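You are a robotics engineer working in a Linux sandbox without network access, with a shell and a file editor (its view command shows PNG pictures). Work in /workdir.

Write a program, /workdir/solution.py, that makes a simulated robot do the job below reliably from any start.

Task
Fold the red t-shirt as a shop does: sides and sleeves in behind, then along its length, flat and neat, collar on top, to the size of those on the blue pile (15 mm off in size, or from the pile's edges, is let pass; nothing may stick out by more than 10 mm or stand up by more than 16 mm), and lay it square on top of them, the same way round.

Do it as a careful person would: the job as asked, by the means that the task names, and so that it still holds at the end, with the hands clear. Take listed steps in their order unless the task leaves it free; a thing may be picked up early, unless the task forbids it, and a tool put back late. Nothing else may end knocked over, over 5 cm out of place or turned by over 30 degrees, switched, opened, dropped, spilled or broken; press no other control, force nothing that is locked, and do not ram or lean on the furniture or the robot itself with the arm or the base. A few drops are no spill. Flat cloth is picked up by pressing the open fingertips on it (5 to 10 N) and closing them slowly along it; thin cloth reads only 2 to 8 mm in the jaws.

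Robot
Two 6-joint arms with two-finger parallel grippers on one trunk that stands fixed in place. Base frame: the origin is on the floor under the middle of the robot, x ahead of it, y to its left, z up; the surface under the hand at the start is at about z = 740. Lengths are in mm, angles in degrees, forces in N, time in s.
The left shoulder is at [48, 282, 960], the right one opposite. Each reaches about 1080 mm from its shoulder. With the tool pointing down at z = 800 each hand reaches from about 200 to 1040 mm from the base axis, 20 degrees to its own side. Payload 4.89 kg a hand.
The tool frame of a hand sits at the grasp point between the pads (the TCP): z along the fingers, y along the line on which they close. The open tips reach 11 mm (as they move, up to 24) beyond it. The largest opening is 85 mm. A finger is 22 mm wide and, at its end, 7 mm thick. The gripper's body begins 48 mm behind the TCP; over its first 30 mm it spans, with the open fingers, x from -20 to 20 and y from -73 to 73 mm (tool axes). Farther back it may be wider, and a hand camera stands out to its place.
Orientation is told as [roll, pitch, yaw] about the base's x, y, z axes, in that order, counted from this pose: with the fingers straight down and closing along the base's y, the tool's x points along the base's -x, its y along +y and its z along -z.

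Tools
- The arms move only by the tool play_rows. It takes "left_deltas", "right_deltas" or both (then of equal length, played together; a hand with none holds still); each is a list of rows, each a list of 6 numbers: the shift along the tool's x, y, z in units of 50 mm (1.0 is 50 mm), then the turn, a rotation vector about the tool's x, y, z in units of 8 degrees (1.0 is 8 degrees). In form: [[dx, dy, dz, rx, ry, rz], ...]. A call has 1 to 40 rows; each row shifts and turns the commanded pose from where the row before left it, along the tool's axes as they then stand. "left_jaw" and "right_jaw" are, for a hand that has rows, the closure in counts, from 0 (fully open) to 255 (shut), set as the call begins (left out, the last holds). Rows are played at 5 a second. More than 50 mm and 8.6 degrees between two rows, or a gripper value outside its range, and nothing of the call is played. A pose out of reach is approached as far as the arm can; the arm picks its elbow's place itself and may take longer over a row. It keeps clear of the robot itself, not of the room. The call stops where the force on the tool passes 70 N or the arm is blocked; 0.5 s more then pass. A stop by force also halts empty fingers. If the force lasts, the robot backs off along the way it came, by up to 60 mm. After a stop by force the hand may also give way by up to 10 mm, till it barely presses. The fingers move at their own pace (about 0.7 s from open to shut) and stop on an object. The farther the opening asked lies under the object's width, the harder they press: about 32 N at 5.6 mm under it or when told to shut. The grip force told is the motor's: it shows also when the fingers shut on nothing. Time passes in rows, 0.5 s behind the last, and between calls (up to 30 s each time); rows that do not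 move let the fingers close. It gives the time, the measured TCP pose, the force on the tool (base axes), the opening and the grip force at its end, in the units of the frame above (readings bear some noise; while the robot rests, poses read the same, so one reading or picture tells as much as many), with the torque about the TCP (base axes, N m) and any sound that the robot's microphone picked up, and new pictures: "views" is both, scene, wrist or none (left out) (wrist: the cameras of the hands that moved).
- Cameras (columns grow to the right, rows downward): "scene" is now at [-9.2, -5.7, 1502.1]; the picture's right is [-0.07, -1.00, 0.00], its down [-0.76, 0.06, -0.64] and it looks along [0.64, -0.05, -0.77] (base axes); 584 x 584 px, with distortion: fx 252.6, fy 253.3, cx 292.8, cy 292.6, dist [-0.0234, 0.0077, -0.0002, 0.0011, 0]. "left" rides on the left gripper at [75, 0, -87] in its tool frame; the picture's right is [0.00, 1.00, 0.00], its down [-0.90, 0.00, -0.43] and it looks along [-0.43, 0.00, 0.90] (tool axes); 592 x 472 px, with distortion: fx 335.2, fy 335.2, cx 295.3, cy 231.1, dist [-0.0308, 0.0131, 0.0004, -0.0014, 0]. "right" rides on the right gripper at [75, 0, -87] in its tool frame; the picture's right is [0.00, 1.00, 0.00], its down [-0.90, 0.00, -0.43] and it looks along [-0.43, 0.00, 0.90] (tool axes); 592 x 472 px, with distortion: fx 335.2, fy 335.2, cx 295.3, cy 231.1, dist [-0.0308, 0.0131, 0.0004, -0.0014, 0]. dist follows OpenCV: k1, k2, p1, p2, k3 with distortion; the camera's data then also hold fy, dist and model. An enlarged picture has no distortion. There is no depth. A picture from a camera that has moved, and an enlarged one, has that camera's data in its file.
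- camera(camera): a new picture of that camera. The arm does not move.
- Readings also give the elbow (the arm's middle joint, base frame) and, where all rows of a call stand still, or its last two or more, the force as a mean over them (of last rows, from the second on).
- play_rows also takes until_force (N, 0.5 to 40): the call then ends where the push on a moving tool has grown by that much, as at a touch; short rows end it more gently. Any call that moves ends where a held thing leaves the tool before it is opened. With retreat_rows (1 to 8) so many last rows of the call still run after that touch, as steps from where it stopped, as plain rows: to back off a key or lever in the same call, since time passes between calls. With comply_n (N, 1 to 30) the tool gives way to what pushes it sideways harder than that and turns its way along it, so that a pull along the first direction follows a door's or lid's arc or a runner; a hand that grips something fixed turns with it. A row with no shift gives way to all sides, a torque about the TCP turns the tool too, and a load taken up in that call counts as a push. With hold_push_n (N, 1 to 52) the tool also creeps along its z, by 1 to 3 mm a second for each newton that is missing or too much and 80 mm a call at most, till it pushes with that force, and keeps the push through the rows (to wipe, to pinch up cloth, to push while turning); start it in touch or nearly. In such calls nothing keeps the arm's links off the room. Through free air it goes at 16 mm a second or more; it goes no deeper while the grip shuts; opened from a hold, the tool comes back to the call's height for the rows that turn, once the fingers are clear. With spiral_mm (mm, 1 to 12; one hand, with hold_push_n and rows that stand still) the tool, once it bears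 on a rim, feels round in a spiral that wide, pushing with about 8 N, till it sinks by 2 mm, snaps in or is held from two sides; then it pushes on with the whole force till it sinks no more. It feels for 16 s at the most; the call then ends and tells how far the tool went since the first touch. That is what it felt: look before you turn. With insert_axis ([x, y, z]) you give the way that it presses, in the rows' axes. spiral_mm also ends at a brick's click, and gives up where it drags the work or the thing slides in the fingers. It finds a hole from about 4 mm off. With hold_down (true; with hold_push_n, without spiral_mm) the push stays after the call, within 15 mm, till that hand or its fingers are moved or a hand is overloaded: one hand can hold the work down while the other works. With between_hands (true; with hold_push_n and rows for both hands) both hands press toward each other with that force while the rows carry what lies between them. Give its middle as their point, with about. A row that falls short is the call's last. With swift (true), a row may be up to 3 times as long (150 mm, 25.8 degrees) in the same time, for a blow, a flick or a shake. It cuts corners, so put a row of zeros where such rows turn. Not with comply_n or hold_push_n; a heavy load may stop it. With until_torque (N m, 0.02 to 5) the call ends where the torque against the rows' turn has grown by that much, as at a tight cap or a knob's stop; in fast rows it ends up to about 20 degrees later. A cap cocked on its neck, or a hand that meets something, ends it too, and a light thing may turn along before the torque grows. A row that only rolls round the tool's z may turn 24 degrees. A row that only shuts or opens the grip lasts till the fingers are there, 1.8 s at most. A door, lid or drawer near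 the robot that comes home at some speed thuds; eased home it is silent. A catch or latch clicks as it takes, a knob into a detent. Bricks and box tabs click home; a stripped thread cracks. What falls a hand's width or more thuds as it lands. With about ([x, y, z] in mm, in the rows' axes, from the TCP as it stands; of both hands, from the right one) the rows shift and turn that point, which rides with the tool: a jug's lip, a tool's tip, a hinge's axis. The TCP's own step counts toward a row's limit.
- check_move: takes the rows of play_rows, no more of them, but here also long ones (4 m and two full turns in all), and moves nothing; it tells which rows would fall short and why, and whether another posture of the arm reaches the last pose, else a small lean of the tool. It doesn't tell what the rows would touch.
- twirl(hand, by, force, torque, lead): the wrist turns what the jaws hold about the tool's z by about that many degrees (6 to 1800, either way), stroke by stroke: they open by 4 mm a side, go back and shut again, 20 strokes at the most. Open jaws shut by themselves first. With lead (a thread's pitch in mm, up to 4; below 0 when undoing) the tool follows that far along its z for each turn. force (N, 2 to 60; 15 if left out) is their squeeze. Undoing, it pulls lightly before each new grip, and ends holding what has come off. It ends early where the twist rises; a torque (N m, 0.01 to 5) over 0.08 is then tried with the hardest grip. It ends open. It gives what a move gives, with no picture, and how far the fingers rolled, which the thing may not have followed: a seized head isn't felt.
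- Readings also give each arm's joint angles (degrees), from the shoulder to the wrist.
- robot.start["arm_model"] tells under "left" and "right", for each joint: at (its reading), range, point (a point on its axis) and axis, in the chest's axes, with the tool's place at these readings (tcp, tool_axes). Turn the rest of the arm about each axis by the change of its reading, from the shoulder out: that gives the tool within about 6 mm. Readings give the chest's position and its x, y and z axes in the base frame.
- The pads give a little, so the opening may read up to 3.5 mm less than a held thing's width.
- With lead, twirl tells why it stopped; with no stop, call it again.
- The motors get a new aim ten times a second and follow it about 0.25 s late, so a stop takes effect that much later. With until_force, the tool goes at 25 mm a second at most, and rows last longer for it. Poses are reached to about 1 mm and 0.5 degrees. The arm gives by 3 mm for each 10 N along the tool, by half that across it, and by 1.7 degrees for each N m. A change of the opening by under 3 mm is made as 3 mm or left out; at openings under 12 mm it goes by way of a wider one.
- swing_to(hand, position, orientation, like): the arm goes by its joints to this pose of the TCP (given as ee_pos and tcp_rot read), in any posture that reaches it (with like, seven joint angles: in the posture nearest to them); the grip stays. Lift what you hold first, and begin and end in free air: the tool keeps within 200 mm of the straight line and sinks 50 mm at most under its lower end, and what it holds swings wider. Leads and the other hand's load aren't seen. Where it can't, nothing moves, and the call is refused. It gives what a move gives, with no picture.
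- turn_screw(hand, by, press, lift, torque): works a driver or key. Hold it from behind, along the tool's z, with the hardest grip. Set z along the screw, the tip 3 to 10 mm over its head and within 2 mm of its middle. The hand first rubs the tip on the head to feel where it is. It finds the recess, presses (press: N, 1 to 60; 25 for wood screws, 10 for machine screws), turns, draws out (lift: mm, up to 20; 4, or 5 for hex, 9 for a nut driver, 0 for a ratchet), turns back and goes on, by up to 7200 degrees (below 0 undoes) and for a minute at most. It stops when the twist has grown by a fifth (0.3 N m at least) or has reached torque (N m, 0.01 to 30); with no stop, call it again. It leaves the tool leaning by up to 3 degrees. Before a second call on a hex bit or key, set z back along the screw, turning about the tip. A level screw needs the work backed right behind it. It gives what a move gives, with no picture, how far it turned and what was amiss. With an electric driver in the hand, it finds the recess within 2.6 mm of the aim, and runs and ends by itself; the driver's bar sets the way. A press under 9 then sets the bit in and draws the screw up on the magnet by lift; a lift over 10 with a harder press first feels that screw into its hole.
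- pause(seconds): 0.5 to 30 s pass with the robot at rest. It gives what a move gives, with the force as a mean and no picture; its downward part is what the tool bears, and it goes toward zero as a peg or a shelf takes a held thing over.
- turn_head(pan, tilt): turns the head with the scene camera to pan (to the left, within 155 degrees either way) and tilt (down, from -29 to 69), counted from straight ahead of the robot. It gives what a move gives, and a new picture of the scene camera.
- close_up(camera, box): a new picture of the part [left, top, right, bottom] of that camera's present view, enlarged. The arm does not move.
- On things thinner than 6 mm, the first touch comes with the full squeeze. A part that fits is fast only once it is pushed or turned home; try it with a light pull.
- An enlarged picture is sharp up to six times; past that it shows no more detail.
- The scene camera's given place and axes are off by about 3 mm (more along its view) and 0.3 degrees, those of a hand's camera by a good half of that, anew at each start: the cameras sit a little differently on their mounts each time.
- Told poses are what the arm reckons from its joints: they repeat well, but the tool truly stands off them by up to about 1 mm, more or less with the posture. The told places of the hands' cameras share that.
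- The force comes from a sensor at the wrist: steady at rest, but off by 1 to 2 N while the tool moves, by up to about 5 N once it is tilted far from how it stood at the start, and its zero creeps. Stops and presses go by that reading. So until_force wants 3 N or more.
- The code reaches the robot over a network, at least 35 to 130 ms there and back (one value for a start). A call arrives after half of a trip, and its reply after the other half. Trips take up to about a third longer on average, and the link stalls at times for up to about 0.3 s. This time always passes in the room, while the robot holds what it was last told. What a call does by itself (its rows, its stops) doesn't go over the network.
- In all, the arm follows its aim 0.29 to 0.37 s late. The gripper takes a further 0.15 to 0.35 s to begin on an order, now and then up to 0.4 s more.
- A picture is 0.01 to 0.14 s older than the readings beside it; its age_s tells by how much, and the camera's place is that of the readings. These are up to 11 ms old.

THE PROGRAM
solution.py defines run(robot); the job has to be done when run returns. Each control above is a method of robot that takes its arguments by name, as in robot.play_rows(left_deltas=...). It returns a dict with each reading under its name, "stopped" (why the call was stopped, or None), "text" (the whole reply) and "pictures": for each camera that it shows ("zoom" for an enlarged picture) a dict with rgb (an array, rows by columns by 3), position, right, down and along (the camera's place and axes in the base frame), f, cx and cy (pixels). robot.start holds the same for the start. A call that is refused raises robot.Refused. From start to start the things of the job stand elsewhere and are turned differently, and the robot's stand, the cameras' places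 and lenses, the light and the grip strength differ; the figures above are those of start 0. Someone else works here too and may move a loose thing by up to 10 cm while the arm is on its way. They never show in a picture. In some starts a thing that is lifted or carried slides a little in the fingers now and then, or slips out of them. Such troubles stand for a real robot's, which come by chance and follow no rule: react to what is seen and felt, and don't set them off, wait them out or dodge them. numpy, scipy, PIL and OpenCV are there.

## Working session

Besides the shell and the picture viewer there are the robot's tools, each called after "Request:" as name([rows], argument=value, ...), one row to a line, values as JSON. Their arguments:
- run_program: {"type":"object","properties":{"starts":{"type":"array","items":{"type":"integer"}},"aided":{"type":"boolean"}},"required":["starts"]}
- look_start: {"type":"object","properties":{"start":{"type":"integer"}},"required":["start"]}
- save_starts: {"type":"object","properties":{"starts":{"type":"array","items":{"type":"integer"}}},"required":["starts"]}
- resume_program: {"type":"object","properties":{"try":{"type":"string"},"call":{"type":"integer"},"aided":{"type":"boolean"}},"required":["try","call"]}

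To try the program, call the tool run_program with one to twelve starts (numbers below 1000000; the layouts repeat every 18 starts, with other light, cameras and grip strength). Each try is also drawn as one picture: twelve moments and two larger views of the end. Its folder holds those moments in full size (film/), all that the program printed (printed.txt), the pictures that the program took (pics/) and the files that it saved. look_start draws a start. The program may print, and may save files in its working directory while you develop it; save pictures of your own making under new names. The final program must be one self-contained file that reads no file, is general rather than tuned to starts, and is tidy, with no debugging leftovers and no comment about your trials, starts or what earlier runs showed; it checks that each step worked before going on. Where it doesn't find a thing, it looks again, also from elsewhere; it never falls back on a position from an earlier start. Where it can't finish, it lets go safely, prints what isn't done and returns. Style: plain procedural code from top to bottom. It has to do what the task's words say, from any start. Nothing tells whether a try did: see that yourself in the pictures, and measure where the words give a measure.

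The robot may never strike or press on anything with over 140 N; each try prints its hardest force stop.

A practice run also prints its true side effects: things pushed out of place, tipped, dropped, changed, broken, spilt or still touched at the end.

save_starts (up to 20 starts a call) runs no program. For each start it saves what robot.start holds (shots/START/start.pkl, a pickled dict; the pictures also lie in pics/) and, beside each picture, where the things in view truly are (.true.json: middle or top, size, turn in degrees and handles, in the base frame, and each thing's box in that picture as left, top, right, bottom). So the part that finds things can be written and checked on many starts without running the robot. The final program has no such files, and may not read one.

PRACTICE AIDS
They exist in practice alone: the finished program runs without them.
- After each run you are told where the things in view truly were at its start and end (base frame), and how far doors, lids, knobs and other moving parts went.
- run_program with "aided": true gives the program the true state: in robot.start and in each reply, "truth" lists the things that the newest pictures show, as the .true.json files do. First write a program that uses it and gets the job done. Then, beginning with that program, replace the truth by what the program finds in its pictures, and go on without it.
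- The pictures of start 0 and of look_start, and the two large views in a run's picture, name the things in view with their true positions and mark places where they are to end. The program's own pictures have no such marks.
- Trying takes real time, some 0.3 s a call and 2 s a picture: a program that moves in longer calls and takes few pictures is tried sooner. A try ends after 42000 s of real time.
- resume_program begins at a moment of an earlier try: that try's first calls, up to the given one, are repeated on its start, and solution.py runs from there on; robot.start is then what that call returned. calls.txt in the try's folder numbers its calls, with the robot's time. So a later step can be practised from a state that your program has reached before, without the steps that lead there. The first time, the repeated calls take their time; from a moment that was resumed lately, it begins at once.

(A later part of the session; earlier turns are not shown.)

Request:
run_program(starts=[100,101,102,103,104,105,106,107,108,109,110,111], aided=true)

```text
start 100: the program crashed; ended at 90 s after 42 calls; force stops 0; side effects: none; picture: runs/008_start100/film.png
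truly, at the start (base frame, mm): red t-shirt middle [665.0, -65.0, 742.0], its own corners (two of the hem, then the upper outer ends) [[460.0, 86.0, 742.0], [460.0, -216.0, 743.0], [766.0, -295.0, 743.0], [766.0, 165.0, 743.0]], the middle of its top edge [845.0, -65.0, 742.0], 100% lying open; folded blue t-shirt middle [547.0, -323.0, 770.0], turned -88.0 degrees; folded blue t-shirt middle [552.0, -317.0, 750.0], turned -91.0 degrees; pink knob middle [570.0, -535.0, 755.0], turned -90.0 degrees; yellow knob middle [632.0, -535.0, 755.0], turned -90.0 degrees; green knob middle [694.0, -535.0, 755.0], turned -90.0 degrees; pink napkin middle [567.0, 370.0, 746.0], its own corners [[453.0, 461.0, 744.0], [466.0, 217.0, 753.0], [569.0, 444.0, 745.0], [702.0, 476.0, 744.0]], 66% lying open; thumb nut middle [765.0, -535.0, 749.0], turned -90.0 degrees; thumb nut middle [827.0, -535.0, 749.0], turned -90.0 degrees; heart ring middle [575.0, -645.0, 758.0], turned -78.0 degrees
truly, at the end (base frame, mm): red t-shirt middle [541.0, -326.0, 791.0], its own corners (two of the hem, then the upper outer ends) [[627.0, -263.0, 787.0], [620.0, -373.0, 791.0], [606.0, -332.0, 787.0], [583.0, -334.0, 791.0]], the middle of its top edge [642.0, -320.0, 782.0], 33% lying open; folded blue t-shirt middle [546.0, -324.0, 770.0], turned -88.0 degrees; folded blue t-shirt middle [552.0, -317.0, 750.0], turned -91.0 degrees; yellow knob middle [632.0, -535.0, 755.0], turned -90.0 degrees; pink knob middle [570.0, -535.0, 755.0], turned -90.0 degrees; green knob middle [694.0, -535.0, 755.0], turned -90.0 degrees; pink napkin middle [567.0, 370.0, 746.0], its own corners [[453.0, 461.0, 744.0], [466.0, 217.0, 753.0], [569.0, 444.0, 745.0], [702.0, 476.0, 744.0]], 66% lying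 open; thumb nut middle [765.0, -535.0, 749.0], turned -90.0 degrees; thumb nut middle [827.0, -535.0, 749.0], turned -90.0 degrees; heart ring middle [575.0, -645.0, 758.0], turned -78.0 degrees
Not done: the shirt does not lie folded square on the pile, as the shirt lies 209 x 205 mm on a pile of 202 x 182 mm, with an edge 12 mm off
Traceback (most recent call last):
  File "solution.py", line 590, in run
    inspect(robot, pile)
    ~~~~~~~^^^^^^^^^^^^^
  File "solution.py", line 501, in inspect
    raise Trouble(f'the shirt lies {size}, with an edge {abs(over).max():.0f} mm off')
<run_path>.Trouble: the shirt lies 209 x 207 mm on a pile of 202 x 182 mm, with an edge 12 mm off

start 101: the program crashed; ended at 91 s after 41 calls; force stops 0; side effects: none; picture: runs/008_start101/film.png
truly, at the start (base frame, mm): red t-shirt middle [665.0, 85.0, 742.0], its own corners (two of the hem, then the upper outer ends) [[460.0, 236.0, 742.0], [460.0, -66.0, 743.0], [766.0, -145.0, 743.0], [766.0, 315.0, 743.0]], the middle of its top edge [845.0, 85.0, 742.0], 100% lying open; folded blue t-shirt middle [550.0, -176.0, 770.0], turned -83.0 degrees; folded blue t-shirt middle [555.0, -169.0, 750.0], turned -86.0 degrees; pink napkin middle [567.0, 520.0, 746.0], its own corners [[453.0, 611.0, 744.0], [466.0, 367.0, 753.0], [569.0, 594.0, 745.0], [702.0, 626.0, 744.0]], 66% lying open; pink knob middle [570.0, -385.0, 755.0], turned -90.0 degrees; yellow knob middle [632.0, -385.0, 755.0], turned -90.0 degrees; green knob middle [694.0, -385.0, 755.0], turned -90.0 degrees; napkin tray middle [850.0, 530.0, 749.0], turned -90.0 degrees; heart ring middle [575.0, -495.0, 758.0], turned -78.0 degrees; thumb nut middle [765.0, -385.0, 749.0], turned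 -90.0 degrees
truly, at the end (base frame, mm): red t-shirt middle [541.0, -178.0, 791.0], its own corners (two of the hem, then the upper outer ends) [[629.0, -116.0, 789.0], [635.0, -240.0, 787.0], [596.0, -216.0, 793.0], [575.0, -167.0, 786.0]], the middle of its top edge [638.0, -160.0, 785.0], 32% lying open; folded blue t-shirt middle [550.0, -176.0, 770.0], turned -83.0 degrees; folded blue t-shirt middle [555.0, -169.0, 750.0], turned -86.0 degrees; yellow knob middle [632.0, -385.0, 755.0], turned -90.0 degrees; pink knob middle [570.0, -385.0, 755.0], turned -90.0 degrees; green knob middle [694.0, -385.0, 755.0], turned -90.0 degrees; thumb nut middle [765.0, -385.0, 749.0], turned -90.0 degrees; pink napkin middle [567.0, 520.0, 746.0], its own corners [[453.0, 611.0, 744.0], [466.0, 367.0, 753.0], [569.0, 594.0, 745.0], [702.0, 626.0, 744.0]], 66% lying open; thumb nut middle [827.0, -385.0, 749.0], turned -90.0 degrees; heart ring middle [575.0, -495.0, 758.0], turned -78.0 degrees
Not done: the shirt does not lie folded square on the pile, as the shirt lies 204 x 207 mm on a pile of 200 x 181 mm, with an edge 14 mm off
Traceback (most recent call last):
  File "solution.py", line 590, in run
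    inspect(robot, pile)
    ~~~~~~~^^^^^^^^^^^^^
  File "solution.py", line 501, in inspect
    raise Trouble(f'the shirt lies {size}, with an edge {abs(over).max():.0f} mm off')
<run_path>.Trouble: the shirt lies 203 x 209 mm on a pile of 200 x 181 mm, with an edge 14 mm off

start 102: the program crashed; ended at 88 s after 40 calls; force stops 1, the hardest at 113 N; side effects: none; picture: runs/008_start102/film.png
truly, at the start (base frame, mm): red t-shirt middle [615.0, -65.0, 742.0], its own corners (two of the hem, then the upper outer ends) [[410.0, 86.0, 742.0], [410.0, -215.0, 743.0], [716.0, -295.0, 743.0], [716.0, 166.0, 743.0]], the middle of its top edge [795.0, -65.0, 742.0], 100% lying open; green knob middle [644.0, -535.0, 755.0], turned -90.0 degrees; yellow knob middle [582.0, -535.0, 755.0], turned -90.0 degrees; thumb nut middle [715.0, -535.0, 749.0], turned -90.0 degrees; folded blue t-shirt middle [508.0, -332.0, 770.0], turned -88.0 degrees; pink knob middle [520.0, -535.0, 755.0], turned -90.0 degrees; thumb nut middle [777.0, -535.0, 749.0], turned -90.0 degrees; pink napkin middle [517.0, 370.0, 746.0], its own corners [[403.0, 461.0, 744.0], [416.0, 218.0, 753.0], [519.0, 444.0, 745.0], [652.0, 476.0, 744.0]], 66% lying open; folded blue t-shirt middle [513.0, -326.0, 750.0], turned -90.0 degrees; heart ring middle [525.0, -645.0, 758.0], turned -78.0 degrees; onigiri press base middle [650.0, -730.0, 797.0], turned -90.0 degrees; triangle ring middle [529.0, -730.0, 758.0], turned -99.0 degrees; mould plate middle [765.0, -730.0, 748.0], turned -88.0 degrees; napkin tray middle [800.0, 380.0, 749.0], turned -90.0 degrees
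truly, at the end (base frame, mm): red t-shirt middle [500.0, -334.0, 791.0], its own corners (two of the hem, then the upper outer ends) [[587.0, -297.0, 788.0], [582.0, -357.0, 792.0], [554.0, -320.0, 790.0], [540.0, -350.0, 793.0]], the middle of its top edge [598.0, -331.0, 784.0], 31% lying open; folded blue t-shirt middle [508.0, -332.0, 770.0], turned -88.0 degrees; folded blue t-shirt middle [514.0, -326.0, 750.0], turned -90.0 degrees; yellow knob middle [582.0, -535.0, 755.0], turned -90.0 degrees; pink knob middle [520.0, -535.0, 755.0], turned -90.0 degrees; green knob middle [644.0, -535.0, 755.0], turned -90.0 degrees; thumb nut middle [715.0, -535.0, 749.0], turned -90.0 degrees; pink napkin middle [517.0, 370.0, 746.0], its own corners [[403.0, 461.0, 744.0], [416.0, 218.0, 753.0], [519.0, 444.0, 745.0], [652.0, 476.0, 744.0]], 66% lying open; thumb nut middle [777.0, -535.0, 749.0], turned -90.0 degrees; heart ring middle [525.0, -645.0, 758.0], turned -78.0 degrees
Done: the shirt lies folded, 202 x 194 mm on a pile of 200 x 180 mm, its edges within 7 mm.
Traceback (most recent call last):
  File "solution.py", line 590, in run
    inspect(robot, pile)
    ~~~~~~~^^^^^^^^^^^^^
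  File "solution.py", line 501, in inspect
    raise Trouble(f'the shirt lies {size}, with an edge {abs(over).max():.0f} mm off')
<run_path>.Trouble: the shirt lies 203 x 196 mm on a pile of 200 x 180 mm, with an edge 8 mm off

start 103: the program crashed; ended at 83 s after 37 calls; force stops 0; side effects: none; picture: runs/008_start103/film.png
truly, at the start (base frame, mm): red t-shirt middle [615.0, -15.0, 742.0], its own corners (two of the hem, then the upper outer ends) [[410.0, 136.0, 742.0], [410.0, -166.0, 743.0], [716.0, -245.0, 743.0], [716.0, 215.0, 743.0]], the middle of its top edge [795.0, -15.0, 742.0], 100% lying open; folded blue t-shirt middle [498.0, -295.0, 770.0], turned -84.0 degrees; folded blue t-shirt middle [503.0, -288.0, 750.0], turned -87.0 degrees; green knob middle [644.0, -485.0, 755.0], turned -90.0 degrees; yellow knob middle [582.0, -485.0, 755.0], turned -90.0 degrees; thumb nut middle [715.0, -485.0, 749.0], turned -90.0 degrees; pink knob middle [520.0, -485.0, 755.0], turned -90.0 degrees; thumb nut middle [777.0, -485.0, 749.0], turned -90.0 degrees; pink napkin middle [517.0, 420.0, 746.0], its own corners [[403.0, 511.0, 744.0], [416.0, 267.0, 753.0], [519.0, 494.0, 745.0], [652.0, 526.0, 744.0]], 66% lying open; heart ring middle [525.0, -595.0, 758.0], turned -78.0 degrees
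truly, at the end (base frame, mm): red t-shirt middle [459.0, -303.0, 787.0], its own corners (two of the hem, then the upper outer ends) [[528.0, -252.0, 788.0], [533.0, -337.0, 797.0], [506.0, -326.0, 792.0], [503.0, -301.0, 790.0]], the middle of its top edge [553.0, -296.0, 782.0], 29% lying open; folded blue t-shirt middle [508.0, -293.0, 770.0], turned -83.0 degrees; folded blue t-shirt middle [512.0, -286.0, 750.0], turned -86.0 degrees; pink knob middle [520.0, -485.0, 755.0], turned -90.0 degrees; green knob middle [644.0, -485.0, 755.0], turned -90.0 degrees; heart ring middle [525.0, -595.0, 758.0], turned -78.0 degrees; thumb nut middle [715.0, -485.0, 749.0], turned -90.0 degrees; triangle ring middle [529.0, -681.0, 758.0], turned -99.0 degrees; round ring middle [525.0, -765.0, 758.0], turned -90.0 degrees
Not done: the shirt does not lie folded square on the pile, as the shirt lies 206 x 229 mm on a pile of 209 x 189 mm, with an edge 21 mm off
Traceback (most recent call last):
  File "solution.py", line 587, in run
    move(robot, [abreast(P + A * at + UP * 90, pile.heading, 136)], views='wrist')
    ~~~~^^^^^^^^^^^^^^^^^^^^^^^^^^^^^^^^^^^^^^^^^^^^^^^^^^^^^^^^^^^^^^^^^^^^^^^^^^
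  File "solution.py", line 266, in move
    play(robot, [deltas[first:first + 40] for deltas in rows], **options)
    ~~~~^^^^^^^^^^^^^^^^^^^^^^^^^^^^^^^^^^^^^^^^^^^^^^^^^^^^^^^^^^^^^^^^^
  File "solution.py", line 246, in play
    raise Trouble(f"a move was stopped ({reading['stopped']})")
<run_path>.Trouble: a move was stopped (stopped in row 2 (right hand): the held thing left the tool; the commanded pose is now the measured one)

start 104: the program crashed; ended at 85 s after 37 calls; force stops 1, the hardest at 70 N; side effects: none; picture: runs/008_start104/film.png
truly, at the start (base frame, mm): red t-shirt middle [665.0, 35.0, 742.0], its own corners (two of the hem, then the upper outer ends) [[460.0, 186.0, 742.0], [460.0, -116.0, 743.0], [766.0, -195.0, 743.0], [766.0, 265.0, 743.0]], the middle of its top edge [845.0, 35.0, 742.0], 100% lying open; folded blue t-shirt middle [546.0, -233.0, 770.0], turned -89.0 degrees; folded blue t-shirt middle [552.0, -226.0, 750.0], turned -92.0 degrees; pink napkin middle [567.0, 470.0, 746.0], its own corners [[453.0, 561.0, 744.0], [466.0, 317.0, 753.0], [569.0, 544.0, 745.0], [702.0, 576.0, 744.0]], 66% lying open; napkin tray middle [850.0, 480.0, 749.0], turned -90.0 degrees; pink knob middle [570.0, -435.0, 755.0], turned -90.0 degrees; yellow knob middle [632.0, -435.0, 755.0], turned -90.0 degrees; green knob middle [694.0, -435.0, 755.0], turned -90.0 degrees; blue cup lid middle [820.0, 640.0, 755.0], turned -90.0 degrees; thumb nut middle [765.0, -435.0, 749.0], turned -90.0 degrees; heart ring middle [575.0, -545.0, 758.0], turned -78.0 degrees
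truly, at the end (base frame, mm): red t-shirt middle [531.0, -225.0, 790.0], its own corners (two of the hem, then the upper outer ends) [[611.0, -151.0, 792.0], [611.0, -259.0, 796.0], [589.0, -246.0, 790.0], [595.0, -165.0, 790.0]], the middle of its top edge [629.0, -237.0, 784.0], 34% lying open; folded blue t-shirt middle [552.0, -227.0, 750.0], turned -92.0 degrees; pink knob middle [570.0, -435.0, 755.0], turned -90.0 degrees; yellow knob middle [632.0, -435.0, 755.0], turned -90.0 degrees; heart ring middle [575.0, -545.0, 758.0], turned -78.0 degrees; triangle ring middle [579.0, -631.0, 758.0], turned -99.0 degrees; thumb nut middle [827.0, -435.0, 749.0], turned -90.0 degrees; onigiri press base middle [700.0, -630.0, 797.0], turned -90.0 degrees; round ring middle [575.0, -715.0, 758.0], turned -90.0 degrees
Not done: the shirt does not lie folded square on the pile, as the shirt lies 210 x 218 mm on a pile of 205 x 185 mm, with an edge 29 mm off
Traceback (most recent call last):
  File "solution.py", line 587, in run
    move(robot, [abreast(P + A * at + UP * 90, pile.heading, 136)], views='wrist')
    ~~~~^^^^^^^^^^^^^^^^^^^^^^^^^^^^^^^^^^^^^^^^^^^^^^^^^^^^^^^^^^^^^^^^^^^^^^^^^^
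  File "solution.py", line 266, in move
    play(robot, [deltas[first:first + 40] for deltas in rows], **options)
    ~~~~^^^^^^^^^^^^^^^^^^^^^^^^^^^^^^^^^^^^^^^^^^^^^^^^^^^^^^^^^^^^^^^^^
  File "solution.py", line 246, in play
    raise Trouble(f"a move was stopped ({reading['stopped']})")
<run_path>.Trouble: a move was stopped (stopped in row 2 (right hand): the held thing left the tool; the commanded pose is now the measured one)

start 105: the program crashed; ended at 96 s after 41 calls; force stops 0; side effects: none; picture: runs/008_start105/film.png
truly, at the start (base frame, mm): red t-shirt middle [615.0, -15.0, 742.0], its own corners (two of the hem, then the upper outer ends) [[410.0, 136.0, 742.0], [410.0, -166.0, 743.0], [716.0, -245.0, 743.0], [716.0, 215.0, 743.0]], the middle of its top edge [795.0, -15.0, 742.0], 100% lying open; folded blue t-shirt middle [495.0, -287.0, 770.0], turned -100.0 degrees; folded blue t-shirt middle [502.0, -282.0, 750.0], turned -102.0 degrees; pink napkin middle [517.0, 420.0, 746.0], its own corners [[403.0, 511.0, 744.0], [416.0, 267.0, 753.0], [519.0, 494.0, 745.0], [652.0, 526.0, 744.0]], 66% lying open; yellow knob middle [582.0, -485.0, 755.0], turned -90.0 degrees; pink knob middle [520.0, -485.0, 755.0], turned -90.0 degrees; green knob middle [644.0, -485.0, 755.0], turned -90.0 degrees; thumb nut middle [715.0, -485.0, 749.0], turned -90.0 degrees; napkin tray middle [800.0, 430.0, 749.0], turned -90.0 degrees
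truly, at the end (base frame, mm): red t-shirt middle [489.0, -284.0, 792.0], its own corners (two of the hem, then the upper outer ends) [[581.0, -246.0, 787.0], [561.0, -349.0, 788.0], [538.0, -324.0, 788.0], [536.0, -297.0, 786.0]], the middle of its top edge [589.0, -302.0, 782.0], 32% lying open; folded blue t-shirt middle [495.0, -287.0, 770.0], turned -99.0 degrees; folded blue t-shirt middle [502.0, -282.0, 750.0], turned -102.0 degrees; yellow knob middle [582.0, -485.0, 755.0], turned -90.0 degrees; pink knob middle [520.0, -485.0, 755.0], turned -90.0 degrees; green knob middle [644.0, -485.0, 755.0], turned -90.0 degrees; pink napkin middle [517.0, 420.0, 746.0], its own corners [[403.0, 511.0, 744.0], [416.0, 267.0, 753.0], [519.0, 494.0, 745.0], [652.0, 526.0, 744.0]], 66% lying open; thumb nut middle [715.0, -485.0, 749.0], turned -90.0 degrees; thumb nut middle [777.0, -485.0, 749.0], turned -90.0 degrees; heart ring middle [525.0, -595.0, 758.0], turned -78.0 degrees
Not done: the shirt does not lie folded square on the pile, as the shirt lies 203 x 196 mm on a pile of 199 x 180 mm, with an edge 17 mm off
Traceback (most recent call last):
  File "solution.py", line 590, in run
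    inspect(robot, pile)
    ~~~~~~~^^^^^^^^^^^^^
  File "solution.py", line 501, in inspect
    raise Trouble(f'the shirt lies {size}, with an edge {abs(over).max():.0f} mm off')
<run_path>.Trouble: the shirt lies 206 x 199 mm on a pile of 199 x 180 mm, with an edge 20 mm off

start 106: the program ran to its end; ended at 92 s after 41 calls; force stops 0; side effects: none; picture: runs/008_start106/film.png
truly, at the start (base frame, mm): red t-shirt middle [615.0, -15.0, 742.0], its own corners (two of the hem, then the upper outer ends) [[410.0, 136.0, 742.0], [410.0, -165.0, 743.0], [716.0, -245.0, 743.0], [716.0, 216.0, 743.0]], the middle of its top edge [795.0, -15.0, 742.0], 100% lying open; napkin tray middle [800.0, 430.0, 749.0], turned -90.0 degrees; folded blue t-shirt middle [500.0, -292.0, 770.0], turned -93.0 degrees; folded blue t-shirt middle [506.0, -286.0, 750.0], turned -96.0 degrees; green knob middle [644.0, -485.0, 755.0], turned -90.0 degrees; pink napkin middle [517.0, 420.0, 746.0], its own corners [[403.0, 511.0, 744.0], [416.0, 268.0, 753.0], [519.0, 494.0, 745.0], [652.0, 526.0, 744.0]], 66% lying open; yellow knob middle [582.0, -485.0, 755.0], turned -90.0 degrees; thumb nut middle [715.0, -485.0, 749.0], turned -90.0 degrees; blue cup lid middle [770.0, 590.0, 755.0], turned -90.0 degrees; pink knob middle [520.0, -485.0, 755.0], turned -90.0 degrees; thumb nut middle [777.0, -485.0, 749.0], turned -90.0 degrees; heart ring middle [525.0, -595.0, 758.0], turned -78.0 degrees
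truly, at the end (base frame, mm): red t-shirt middle [492.0, -296.0, 792.0], its own corners (two of the hem, then the upper outer ends) [[583.0, -254.0, 786.0], [566.0, -318.0, 792.0], [535.0, -301.0, 787.0], [530.0, -332.0, 799.0]], the middle of its top edge [592.0, -310.0, 782.0], 30% lying open; folded blue t-shirt middle [500.0, -292.0, 770.0], turned -93.0 degrees; folded blue t-shirt middle [506.0, -286.0, 750.0], turned -96.0 degrees; yellow knob middle [582.0, -485.0, 755.0], turned -90.0 degrees; pink knob middle [520.0, -485.0, 755.0], turned -90.0 degrees; green knob middle [644.0, -485.0, 755.0], turned -90.0 degrees; thumb nut middle [715.0, -485.0, 749.0], turned -90.0 degrees; thumb nut middle [777.0, -485.0, 749.0], turned -90.0 degrees; heart ring middle [525.0, -595.0, 758.0], turned -78.0 degrees
Done: the shirt lies folded, 204 x 191 mm on a pile of 201 x 183 mm, its edges within 9 mm.
Done: the shirt lies folded, 205 x 192 mm on a pile of 201 x 183 mm, its edges within 10 mm.

start 107: the program crashed; ended at 90 s after 41 calls; force stops 0; side effects: none; picture: runs/008_start107/film.png
truly, at the start (base frame, mm): red t-shirt middle [715.0, 35.0, 742.0], its own corners (two of the hem, then the upper outer ends) [[510.0, 186.0, 742.0], [510.0, -116.0, 743.0], [816.0, -195.0, 743.0], [816.0, 265.0, 743.0]], the middle of its top edge [895.0, 35.0, 742.0], 100% lying open; folded blue t-shirt middle [613.0, -231.0, 770.0], turned -86.0 degrees; folded blue t-shirt middle [618.0, -224.0, 750.0], turned -89.0 degrees; pink napkin middle [617.0, 470.0, 746.0], its own corners [[503.0, 561.0, 744.0], [516.0, 317.0, 753.0], [619.0, 544.0, 745.0], [752.0, 576.0, 744.0]], 66% lying open; pink knob middle [620.0, -435.0, 755.0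], turned -90.0 degrees; yellow knob middle [682.0, -435.0, 755.0], turned -90.0 degrees; green knob middle [744.0, -435.0, 755.0], turned -90.0 degrees
truly, at the end (base frame, mm): red t-shirt middle [602.0, -233.0, 791.0], its own corners (two of the hem, then the upper outer ends) [[687.0, -166.0, 787.0], [686.0, -266.0, 793.0], [663.0, -258.0, 789.0], [644.0, -249.0, 795.0]], the middle of its top edge [700.0, -229.0, 783.0], 31% lying open; folded blue t-shirt middle [613.0, -231.0, 770.0], turned -86.0 degrees; folded blue t-shirt middle [618.0, -225.0, 750.0], turned -89.0 degrees; yellow knob middle [682.0, -435.0, 755.0], turned -90.0 degrees; pink knob middle [620.0, -435.0, 755.0], turned -90.0 degrees; green knob middle [744.0, -435.0, 755.0], turned -90.0 degrees; thumb nut middle [815.0, -435.0, 749.0], turned -90.0 degrees; pink napkin middle [617.0, 470.0, 746.0], its own corners [[503.0, 561.0, 744.0], [516.0, 317.0, 753.0], [619.0, 544.0, 745.0], [752.0, 576.0, 744.0]], 66% lying open; thumb nut middle [877.0, -435.0, 749.0], turned -90.0 degrees; heart ring middle [625.0, -545.0, 758.0], turned -78.0 degrees
Not done: the shirt does not lie folded square on the pile, as the shirt lies 203 x 199 mm on a pile of 200 x 181 mm, with an edge 10 mm off
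Traceback (most recent call last):
  File "solution.py", line 590, in run
    inspect(robot, pile)
    ~~~~~~~^^^^^^^^^^^^^
  File "solution.py", line 501, in inspect
    raise Trouble(f'the shirt lies {size}, with an edge {abs(over).max():.0f} mm off')
<run_path>.Trouble: the shirt lies 204 x 199 mm on a pile of 200 x 181 mm, with an edge 10 mm off

start 108: the program crashed; ended at 87 s after 37 calls; force stops 1, the hardest at 100 N; side effects: none; picture: runs/008_start108/film.png
truly, at the start (base frame, mm): red t-shirt middle [615.0, -65.0, 742.0], its own corners (two of the hem, then the upper outer ends) [[410.0, 86.0, 742.0], [410.0, -216.0, 743.0], [716.0, -295.0, 743.0], [716.0, 165.0, 743.0]], the middle of its top edge [795.0, -65.0, 742.0], 100% lying open; folded blue t-shirt middle [503.0, -330.0, 770.0], turned -92.0 degrees; green knob middle [644.0, -535.0, 755.0], turned -90.0 degrees; thumb nut middle [715.0, -535.0, 749.0], turned -90.0 degrees; yellow knob middle [582.0, -535.0, 755.0], turned -90.0 degrees; folded blue t-shirt middle [509.0, -324.0, 750.0], turned -95.0 degrees; thumb nut middle [777.0, -535.0, 749.0], turned -90.0 degrees; pink knob middle [520.0, -535.0, 755.0], turned -90.0 degrees; napkin tray middle [800.0, 380.0, 749.0], turned -90.0 degrees; pink napkin middle [517.0, 370.0, 746.0], its own corners [[403.0, 461.0, 744.0], [416.0, 217.0, 753.0], [519.0, 444.0, 745.0], [652.0, 476.0, 744.0]], 66% lying open; heart ring middle [525.0, -645.0, 758.0], turned -78.0 degrees; onigiri press base middle [650.0, -730.0, 797.0], turned -90.0 degrees; blue cup lid middle [770.0, 540.0, 755.0], turned -90.0 degrees
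truly, at the end (base frame, mm): red t-shirt middle [471.0, -334.0, 790.0], its own corners (two of the hem, then the upper outer ends) [[574.0, -269.0, 791.0], [521.0, -388.0, 791.0], [504.0, -371.0, 795.0], [526.0, -319.0, 789.0]], the middle of its top edge [561.0, -349.0, 785.0], 30% lying open; folded blue t-shirt middle [515.0, -329.0, 770.0], turned -93.0 degrees; folded blue t-shirt middle [522.0, -324.0, 750.0], turned -95.0 degrees; pink knob middle [520.0, -535.0, 755.0], turned -90.0 degrees; heart ring middle [525.0, -645.0, 758.0], turned -78.0 degrees; thumb nut middle [715.0, -535.0, 749.0], turned -90.0 degrees; triangle ring middle [529.0, -731.0, 758.0], turned -99.0 degrees; thumb nut middle [777.0, -535.0, 749.0], turned -90.0 degrees; onigiri press base middle [650.0, -730.0, 797.0], turned -90.0 degrees; round ring middle [525.0, -815.0, 758.0], turned -90.0 degrees
Not done: the shirt does not lie folded square on the pile, as the shirt lies 201 x 219 mm on a pile of 206 x 185 mm, with an edge 19 mm off
Traceback (most recent call last):
  File "solution.py", line 587, in run
    move(robot, [abreast(P + A * at + UP * 90, pile.heading, 136)], views='wrist')
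    ~~~~^^^^^^^^^^^^^^^^^^^^^^^^^^^^^^^^^^^^^^^^^^^^^^^^^^^^^^^^^^^^^^^^^^^^^^^^^^
  File "solution.py", line 266, in move
    play(robot, [deltas[first:first + 40] for deltas in rows], **options)
    ~~~~^^^^^^^^^^^^^^^^^^^^^^^^^^^^^^^^^^^^^^^^^^^^^^^^^^^^^^^^^^^^^^^^^
  File "solution.py", line 246, in play
    raise Trouble(f"a move was stopped ({reading['stopped']})")
<run_path>.Trouble: a move was stopped (stopped in row 2 (left hand): the held thing left the tool; the commanded pose is now the measured one)

start 109: the program crashed; ended at 92 s after 41 calls; force stops 0; side effects: none; picture: runs/008_start109/film.png
truly, at the start (base frame, mm): red t-shirt middle [715.0, 35.0, 742.0], its own corners (two of the hem, then the upper outer ends) [[510.0, 186.0, 742.0], [510.0, -116.0, 743.0], [816.0, -195.0, 743.0], [816.0, 265.0, 743.0]], the middle of its top edge [895.0, 35.0, 742.0], 100% lying open; folded blue t-shirt middle [599.0, -223.0, 770.0], turned -84.0 degrees; folded blue t-shirt middle [604.0, -216.0, 750.0], turned -87.0 degrees; pink napkin middle [617.0, 470.0, 746.0], its own corners [[503.0, 561.0, 744.0], [516.0, 317.0, 753.0], [619.0, 544.0, 745.0], [752.0, 576.0, 744.0]], 66% lying open; pink knob middle [620.0, -435.0, 755.0], turned -90.0 degrees; yellow knob middle [682.0, -435.0, 755.0], turned -90.0 degrees; green knob middle [744.0, -435.0, 755.0], turned -90.0 degrees; thumb nut middle [815.0, -435.0, 749.0], turned -90.0 degrees; napkin tray middle [900.0, 480.0, 749.0], turned -90.0 degrees; thumb nut middle [877.0, -435.0, 749.0], turned -90.0 degrees
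truly, at the end (base frame, mm): red t-shirt middle [594.0, -224.0, 791.0], its own corners (two of the hem, then the upper outer ends) [[674.0, -168.0, 789.0], [679.0, -251.0, 790.0], [647.0, -205.0, 789.0], [637.0, -233.0, 792.0]], the middle of its top edge [693.0, -217.0, 782.0], 32% lying open; folded blue t-shirt middle [597.0, -224.0, 770.0], turned -84.0 degrees; folded blue t-shirt middle [604.0, -216.0, 750.0], turned -87.0 degrees; yellow knob middle [682.0, -435.0, 755.0], turned -90.0 degrees; pink knob middle [620.0, -435.0, 755.0], turned -90.0 degrees; green knob middle [744.0, -435.0, 755.0], turned -90.0 degrees; pink napkin middle [617.0, 470.0, 746.0], its own corners [[503.0, 561.0, 744.0], [516.0, 317.0, 753.0], [619.0, 544.0, 745.0], [752.0, 576.0, 744.0]], 66% lying open; thumb nut middle [815.0, -435.0, 749.0], turned -90.0 degrees; thumb nut middle [877.0, -435.0, 749.0], turned -90.0 degrees; heart ring middle [625.0, -545.0, 758.0], turned -78.0 degrees
Not done: the shirt does not lie folded square on the pile, as the shirt lies 205 x 208 mm on a pile of 203 x 184 mm, with an edge 14 mm off
Traceback (most recent call last):
  File "solution.py", line 590, in run
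    inspect(robot, pile)
    ~~~~~~~^^^^^^^^^^^^^
  File "solution.py", line 501, in inspect
    raise Trouble(f'the shirt lies {size}, with an edge {abs(over).max():.0f} mm off')
<run_path>.Trouble: the shirt lies 206 x 212 mm on a pile of 203 x 184 mm, with an edge 15 mm off

start 110: the program crashed; ended at 83 s after 36 calls; force stops 1, the hardest at 72 N; side effects: none; picture: runs/008_start110/film.png
truly, at the start (base frame, mm): red t-shirt middle [715.0, -15.0, 742.0], its own corners (two of the hem, then the upper outer ends) [[510.0, 136.0, 742.0], [510.0, -166.0, 743.0], [816.0, -245.0, 743.0], [816.0, 215.0, 743.0]], the middle of its top edge [895.0, -15.0, 742.0], 100% lying open; folded blue t-shirt middle [588.0, -289.0, 770.0], turned -88.0 degrees; folded blue t-shirt middle [594.0, -283.0, 750.0], turned -91.0 degrees; pink napkin middle [617.0, 420.0, 746.0], its own corners [[503.0, 511.0, 744.0], [516.0, 267.0, 753.0], [619.0, 494.0, 745.0], [752.0, 526.0, 744.0]], 66% lying open; napkin tray middle [900.0, 430.0, 749.0], turned -90.0 degrees; pink knob middle [620.0, -485.0, 755.0], turned -90.0 degrees; yellow knob middle [682.0, -485.0, 755.0], turned -90.0 degrees; blue cup lid middle [870.0, 590.0, 755.0], turned -90.0 degrees; green knob middle [744.0, -485.0, 755.0], turned -90.0 degrees
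truly, at the end (base frame, mm): red t-shirt middle [572.0, -287.0, 790.0], its own corners (two of the hem, then the upper outer ends) [[650.0, -235.0, 787.0], [643.0, -323.0, 791.0], [618.0, -307.0, 791.0], [636.0, -268.0, 790.0]], the middle of its top edge [672.0, -289.0, 782.0], 31% lying open; folded blue t-shirt middle [596.0, -290.0, 770.0], turned -89.0 degrees; folded blue t-shirt middle [602.0, -282.0, 750.0], turned -91.0 degrees; pink knob middle [620.0, -485.0, 755.0], turned -90.0 degrees; yellow knob middle [682.0, -485.0, 755.0], turned -90.0 degrees; heart ring middle [625.0, -595.0, 758.0], turned -78.0 degrees; triangle ring middle [629.0, -681.0, 758.0], turned -99.0 degrees; thumb nut middle [877.0, -485.0, 749.0], turned -90.0 degrees; onigiri press base middle [750.0, -680.0, 797.0], turned -90.0 degrees; round ring middle [625.0, -765.0, 758.0], turned -90.0 degrees
Not done: the shirt does not lie folded square on the pile, as the shirt lies 206 x 211 mm on a pile of 203 x 183 mm, with an edge 28 mm off
Traceback (most recent call last):
  File "solution.py", line 587, in run
    move(robot, [abreast(P + A * at + UP * 90, pile.heading, 136)], views='wrist')
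    ~~~~^^^^^^^^^^^^^^^^^^^^^^^^^^^^^^^^^^^^^^^^^^^^^^^^^^^^^^^^^^^^^^^^^^^^^^^^^^
  File "solution.py", line 266, in move
    play(robot, [deltas[first:first + 40] for deltas in rows], **options)
    ~~~~^^^^^^^^^^^^^^^^^^^^^^^^^^^^^^^^^^^^^^^^^^^^^^^^^^^^^^^^^^^^^^^^^
  File "solution.py", line 246, in play
    raise Trouble(f"a move was stopped ({reading['stopped']})")
<run_path>.Trouble: a move was stopped (stopped in row 2 (left hand): the held thing left the tool; the commanded pose is now the measured one)

start 111: the program ran to its end; ended at 92 s after 41 calls; force stops 0; side effects: none; picture: runs/008_start111/film.png
truly, at the start (base frame, mm): red t-shirt middle [615.0, -65.0, 742.0], its own corners (two of the hem, then the upper outer ends) [[410.0, 86.0, 742.0], [410.0, -215.0, 743.0], [716.0, -295.0, 743.0], [716.0, 166.0, 743.0]], the middle of its top edge [795.0, -65.0, 742.0], 100% lying open; folded blue t-shirt middle [497.0, -349.0, 770.0], turned -86.0 degrees; folded blue t-shirt middle [503.0, -342.0, 750.0], turned -88.0 degrees; yellow knob middle [582.0, -535.0, 755.0], turned -90.0 degrees; pink knob middle [520.0, -535.0, 755.0], turned -90.0 degrees; green knob middle [644.0, -535.0, 755.0], turned -90.0 degrees; pink napkin middle [517.0, 370.0, 746.0], its own corners [[403.0, 461.0, 744.0], [416.0, 218.0, 753.0], [519.0, 444.0, 745.0], [652.0, 476.0, 744.0]], 66% lying open; napkin tray middle [800.0, 380.0, 749.0], turned -90.0 degrees; thumb nut middle [715.0, -535.0, 749.0], turned -90.0 degrees; thumb nut middle [777.0, -535.0, 749.0], turned -90.0 degrees; heart ring middle [525.0, -645.0, 758.0], turned -78.0 degrees; blue cup lid middle [770.0, 540.0, 755.0], turned -90.0 degrees
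truly, at the end (base frame, mm): red t-shirt middle [488.0, -350.0, 792.0], its own corners (two of the hem, then the upper outer ends) [[577.0, -315.0, 792.0], [568.0, -375.0, 796.0], [542.0, -362.0, 788.0], [527.0, -351.0, 794.0]], the middle of its top edge [586.0, -339.0, 788.0], 30% lying open; folded blue t-shirt middle [498.0, -349.0, 770.0], turned -86.0 degrees; folded blue t-shirt middle [503.0, -342.0, 750.0], turned -88.0 degrees; yellow knob middle [582.0, -535.0, 755.0], turned -90.0 degrees; pink knob middle [520.0, -535.0, 755.0], turned -90.0 degrees; green knob middle [644.0, -535.0, 755.0], turned -90.0 degrees; thumb nut middle [715.0, -535.0, 749.0], turned -90.0 degrees; thumb nut middle [777.0, -535.0, 749.0], turned -90.0 degrees; heart ring middle [525.0, -645.0, 758.0], turned -78.0 degrees
Done: the shirt lies folded, 202 x 191 mm on a pile of 201 x 181 mm, its edges within 11 mm.
Done: the shirt lies folded, 201 x 193 mm on a pile of 201 x 181 mm, its edges within 11 mm.
```

```bash
cd /workdir; for s in $(seq 100 111); do echo "== $s $(grep variant runs/008_start$s/log.txt)"; grep -E "^measurepile |RESULT (measure_pile|measure_strip|fold_sides|follow_pile|pinch False|lies_still False)|stop=[^N]" runs/008_start$s/log.txt | grep -v "stop=None" | sed -e 's/l \[.*| r/r/' | cut -c1-260; done
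```

```text
== 100 variant 100 (40, 'B', 25, 15, 1)
measurepile    t=7.0 real=16 stop=stopped in row 22 (right hand): the force on the tool changed by as much as was asked; the commanded pose now lies on the row's line, as far along as the tool got r [547.0, -316.5, 801.5] [0.0, 0.1, 0.0] F[0.5, -0.1, 0.0] o34.
RESULT measure_pile Box(544.1 -323.7 h1.7 L201.8 W182.4 H37.5) Box(547.7 -316.7 h2.1 L200.2 W182.6 H0.0)
RESULT fold_sides Box(602.9 10.8 h65.0 L400.6 W182.4 H0.0)
RESULT measure_strip Box(600.8 8.0 h65.3 L395.5 W183.3 H0.0)
RESULT follow_pile Box(544.1 -323.7 h1.7 L201.8 W182.4 H37.5)
== 101 variant 101 (40, 'C', 25, 15, 0)
measurepile    t=7.4 real=16 stop=stopped in row 21 (right hand): the force on the tool changed by as much as was asked; the commanded pose now lies on the row's line, as far along as the tool got r [557.2, -172.1, 802.0] [0.0, -0.1, 0.0] F[0.4, -0.2, 1.0] o33
RESULT measure_pile Box(550.3 -177.0 h6.2 L199.7 W180.7 H38.0) Box(557.1 -172.7 h6.8 L199.3 W178.0 H0.0)
RESULT fold_sides Box(606.8 157.7 h65.0 L399.3 W180.7 H0.0)
RESULT measure_strip Box(603.7 159.5 h65.2 L392.9 W184.6 H0.0)
RESULT follow_pile Box(550.3 -177.0 h6.2 L199.7 W180.7 H38.0)
== 102 variant 102 (40, 'D', 25, 12, 1)
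measurepile    t=7.7 real=20 stop=stopped in row 25 (right hand): the force on the tool passed its limit at 113 N (the readings are from after the stop); the commanded pose is now the measured one r [512.0, -332.0, 798.6] [0.1, 0.6, 0.0] F[3.3, -1.4, 0.0] o33.
RESULT measure_pile Box(506.3 -335.2 h1.8 L200.1 W180.3 H34.6) Box(513.1 -332.6 h2.9 L200.5 W183.5 H0.0)
RESULT fold_sides Box(556.7 8.5 h65.0 L398.6 W180.3 H0.0)
RESULT measure_strip Box(558.1 9.4 h65.3 L392.9 W175.0 H0.0)
RESULT follow_pile Box(506.3 -335.2 h1.8 L200.1 W180.3 H34.6)
== 103 variant 103 (0, 'B', 18, 15, 1)
measurepile    t=7.8 real=20 stop=stopped in row 25 (right hand): the force on the tool changed by as much as was asked; the commanded pose now lies on the row's line, as far along as the tool got r [498.1, -284.9, 789.7] [0.0, 0.0, 0.1] F[-0.5, -0.1, 1.0] o35
RESULT measure_pile Box(496.4 -295.7 h5.6 L209.0 W189.1 H25.7) Box(498.5 -284.3 h6.1 L201.4 W183.1 H0.0)
RESULT fold_sides Box(571.4 53.8 h65.0 L401.6 W189.1 H0.0)
RESULT measure_strip Box(567.6 54.6 h65.1 L398.8 W188.3 H0.0)
RESULT follow_pile Box(496.4 -295.7 h5.6 L209.0 W189.1 H25.7)
pat0           t=82.9 real=2227 stop=stopped in row 2 (right hand): the held thing left the tool; the commanded pose is now the measured one r [441.6, -368.9, 876.6] [-0.3, -0.3, 95.7] F[0.2, 0.2, 0.2] o43.5
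== 104 variant 104 (0, 'C', 25, 18, 1)
measurepile    t=6.9 real=16 stop=stopped in row 24 (right hand): the force on the tool passed its limit at 70 N (the readings are from after the stop); the commanded pose is now the measured one r [548.4, -231.1, 795.2] [0.0, 0.0, 0.0] F[-1.3, -0.4, 7.9] o34.
RESULT measure_pile Box(545.4 -231.1 h-0.0 L204.5 W184.7 H31.2) Box(548.2 -231.3 h0.2 L200.7 W179.2 H0.0)
RESULT fold_sides Box(627.9 101.5 h65.0 L399.9 W184.7 H0.0)
RESULT measure_strip Box(620.8 98.4 h64.7 L392.5 W194.5 H0.0)
RESULT follow_pile Box(545.4 -231.1 h-0.0 L204.5 W184.7 H31.2)
pat0           t=84.7 real=2053 stop=stopped in row 2 (right hand): the held thing left the tool; the commanded pose is now the measured one r [484.2, -299.2, 881.9] [0.2, 0.0, 89.9] F[0.3, -0.5, -0.2] o43.2
== 105 variant 105 (0, 'D', 18, 18, 0)
measurepile    t=6.7 real=16 stop=stopped in row 21 (right hand): the force on the tool changed by as much as was asked; the commanded pose now lies on the row's line, as far along as the tool got r [497.5, -280.8, 803.2] [0.0, -0.1, 0.0] F[0.4, -0.7, 0.0] o34
RESULT measure_pile Box(493.2 -285.7 h-10.3 L199.5 W180.1 H39.2) Box(497.5 -281.4 h-9.9 L201.7 W177.7 H0.0)
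RESULT fold_sides Box(576.7 51.4 h65.0 L398.5 W180.1 H0.0)
RESULT measure_strip Box(574.9 55.3 h66.1 L391.5 W182.1 H0.0)
RESULT follow_pile Box(493.2 -285.7 h-10.3 L199.5 W180.1 H39.2)
== 106 variant 106 (40, 'A', 25, 24, 1)
measurepile    t=7.1 real=18 stop=stopped in row 22 (right hand): the force on the tool changed by as much as was asked; the commanded pose now lies on the row's line, as far along as the tool got r [493.5, -288.1, 800.2] [-0.1, 0.0, 0.0] F[-1.1, -1.6, 1.2] o3
RESULT measure_pile Box(499.9 -296.7 h-3.6 L201.1 W182.5 H36.2) Box(494.5 -287.9 h-3.4 L194.9 W179.1 H0.0)
RESULT fold_sides Box(555.5 57.3 h65.0 L397.1 W182.5 H0.0)
RESULT measure_strip Box(555.7 58.5 h65.4 L393.5 W175.2 H0.0)
RESULT follow_pile Box(499.9 -296.7 h-3.6 L201.1 W182.5 H36.2)
== 107 variant 107 (40, 'B', 18, 12, 0)
measurepile    t=6.7 real=15 stop=stopped in row 21 (right hand): the force on the tool changed by as much as was asked; the commanded pose now lies on the row's line, as far along as the tool got r [603.8, -228.8, 801.8] [0.0, -0.1, 0.0] F[-0.4, 1.2, 0.6] o34
RESULT measure_pile Box(609.8 -231.9 h3.2 L200.3 W181.2 H37.8) Box(603.7 -229.1 h3.5 L200.3 W180.8 H0.0)
RESULT fold_sides Box(649.4 111.9 h65.0 L398.6 W181.2 H0.0)
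RESULT measure_strip Box(650.3 115.9 h65.5 L394.7 W180.1 H0.0)
RESULT follow_pile Box(609.8 -231.9 h3.2 L200.3 W181.2 H37.8)
== 108 variant 108 (40, 'C', 18, 24, 1)
measurepile    t=7.6 real=20 stop=stopped in row 25 (right hand): the force on the tool passed its limit at 100 N (the readings are from after the stop); the commanded pose is now the measured one r [499.9, -329.5, 791.3] [-0.1, 0.0, 0.0] F[-4.9, -0.2, 14.8] o
RESULT measure_pile Box(502.8 -332.6 h-2.2 L206.2 W184.8 H27.3) Box(499.2 -329.1 h-2.1 L197.2 W179.7 H0.0)
RESULT fold_sides Box(553.8 8.7 h65.0 L399.3 W184.8 H0.0)
RESULT measure_strip Box(549.2 13.7 h65.1 L394.2 W190.0 H0.0)
RESULT follow_pile Box(502.8 -332.6 h-2.2 L206.2 W184.8 H27.3)
pat0           t=86.7 real=2071 stop=stopped in row 2 (left hand): the held thing left the tool; the commanded pose is now the measured one r [439.0, -397.9, 878.3] [-0.2, -0.1, 87.7] F[-1.0, 0.9, -0.1] o43.5
== 109 variant 109 (40, 'D', 25, 18, 0)
measurepile    t=7.2 real=18 stop=stopped in row 23 (right hand): the force on the tool changed by as much as was asked; the commanded pose now lies on the row's line, as far along as the tool got r [595.6, -218.9, 795.0] [-0.1, 0.0, 0.0] F[0.1, 0.1, 2.7] o34.
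RESULT measure_pile Box(598.6 -222.2 h5.7 L202.6 W183.6 H31.0) Box(595.8 -219.2 h5.1 L198.9 W178.1 H0.0)
RESULT fold_sides Box(649.0 112.9 h65.0 L396.7 W183.6 H0.0)
RESULT measure_strip Box(648.7 114.9 h64.7 L391.7 W180.6 H0.0)
RESULT follow_pile Box(598.6 -222.2 h5.7 L202.6 W183.6 H31.0)
== 110 variant 110 (0, 'B', 25, 12, 0)
measurepile    t=7.5 real=19 stop=stopped in row 24 (right hand): the force on the tool passed its limit at 72 N (the readings are from after the stop); the commanded pose is now the measured one r [594.0, -284.6, 794.0] [0.0, -0.1, 0.0] F[-0.1, -0.1, 6.2] o34
RESULT measure_pile Box(588.7 -287.2 h1.5 L203.4 W183.0 H30.0) Box(594.7 -284.6 h0.9 L204.4 W180.7 H0.0)
RESULT fold_sides Box(671.7 55.4 h65.0 L397.0 W183.0 H0.0)
RESULT measure_strip Box(670.1 55.2 h65.1 L391.0 W182.6 H0.0)
RESULT follow_pile Box(588.7 -287.2 h1.5 L203.4 W183.0 H30.0)
pat0           t=83.3 real=2232 stop=stopped in row 2 (left hand): the held thing left the tool; the commanded pose is now the measured one r [529.7, -356.7, 880.9] [-0.1, -0.1, 91.3] F[0.5, -0.4, -0.2] o43.9
== 111 variant 111 (40, 'B', 25, 18, 1)
measurepile    t=7.4 real=18 stop=stopped in row 21 (right hand): the force on the tool changed by as much as was asked; the commanded pose now lies on the row's line, as far along as the tool got r [504.6, -349.9, 802.1] [0.0, -0.2, 0.1] F[-0.3, -0.4, 2.4] o3
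RESULT measure_pile Box(497.3 -349.2 h3.9 L200.7 W180.6 H38.1) Box(504.9 -349.6 h4.9 L200.7 W184.7 H0.0)
RESULT fold_sides Box(560.3 10.5 h65.0 L399.2 W180.6 H0.0)
RESULT measure_strip Box(560.0 9.3 h64.5 L397.3 W177.2 H0.0)
RESULT follow_pile Box(497.3 -349.2 h3.9 L200.7 W180.6 H38.1)
```

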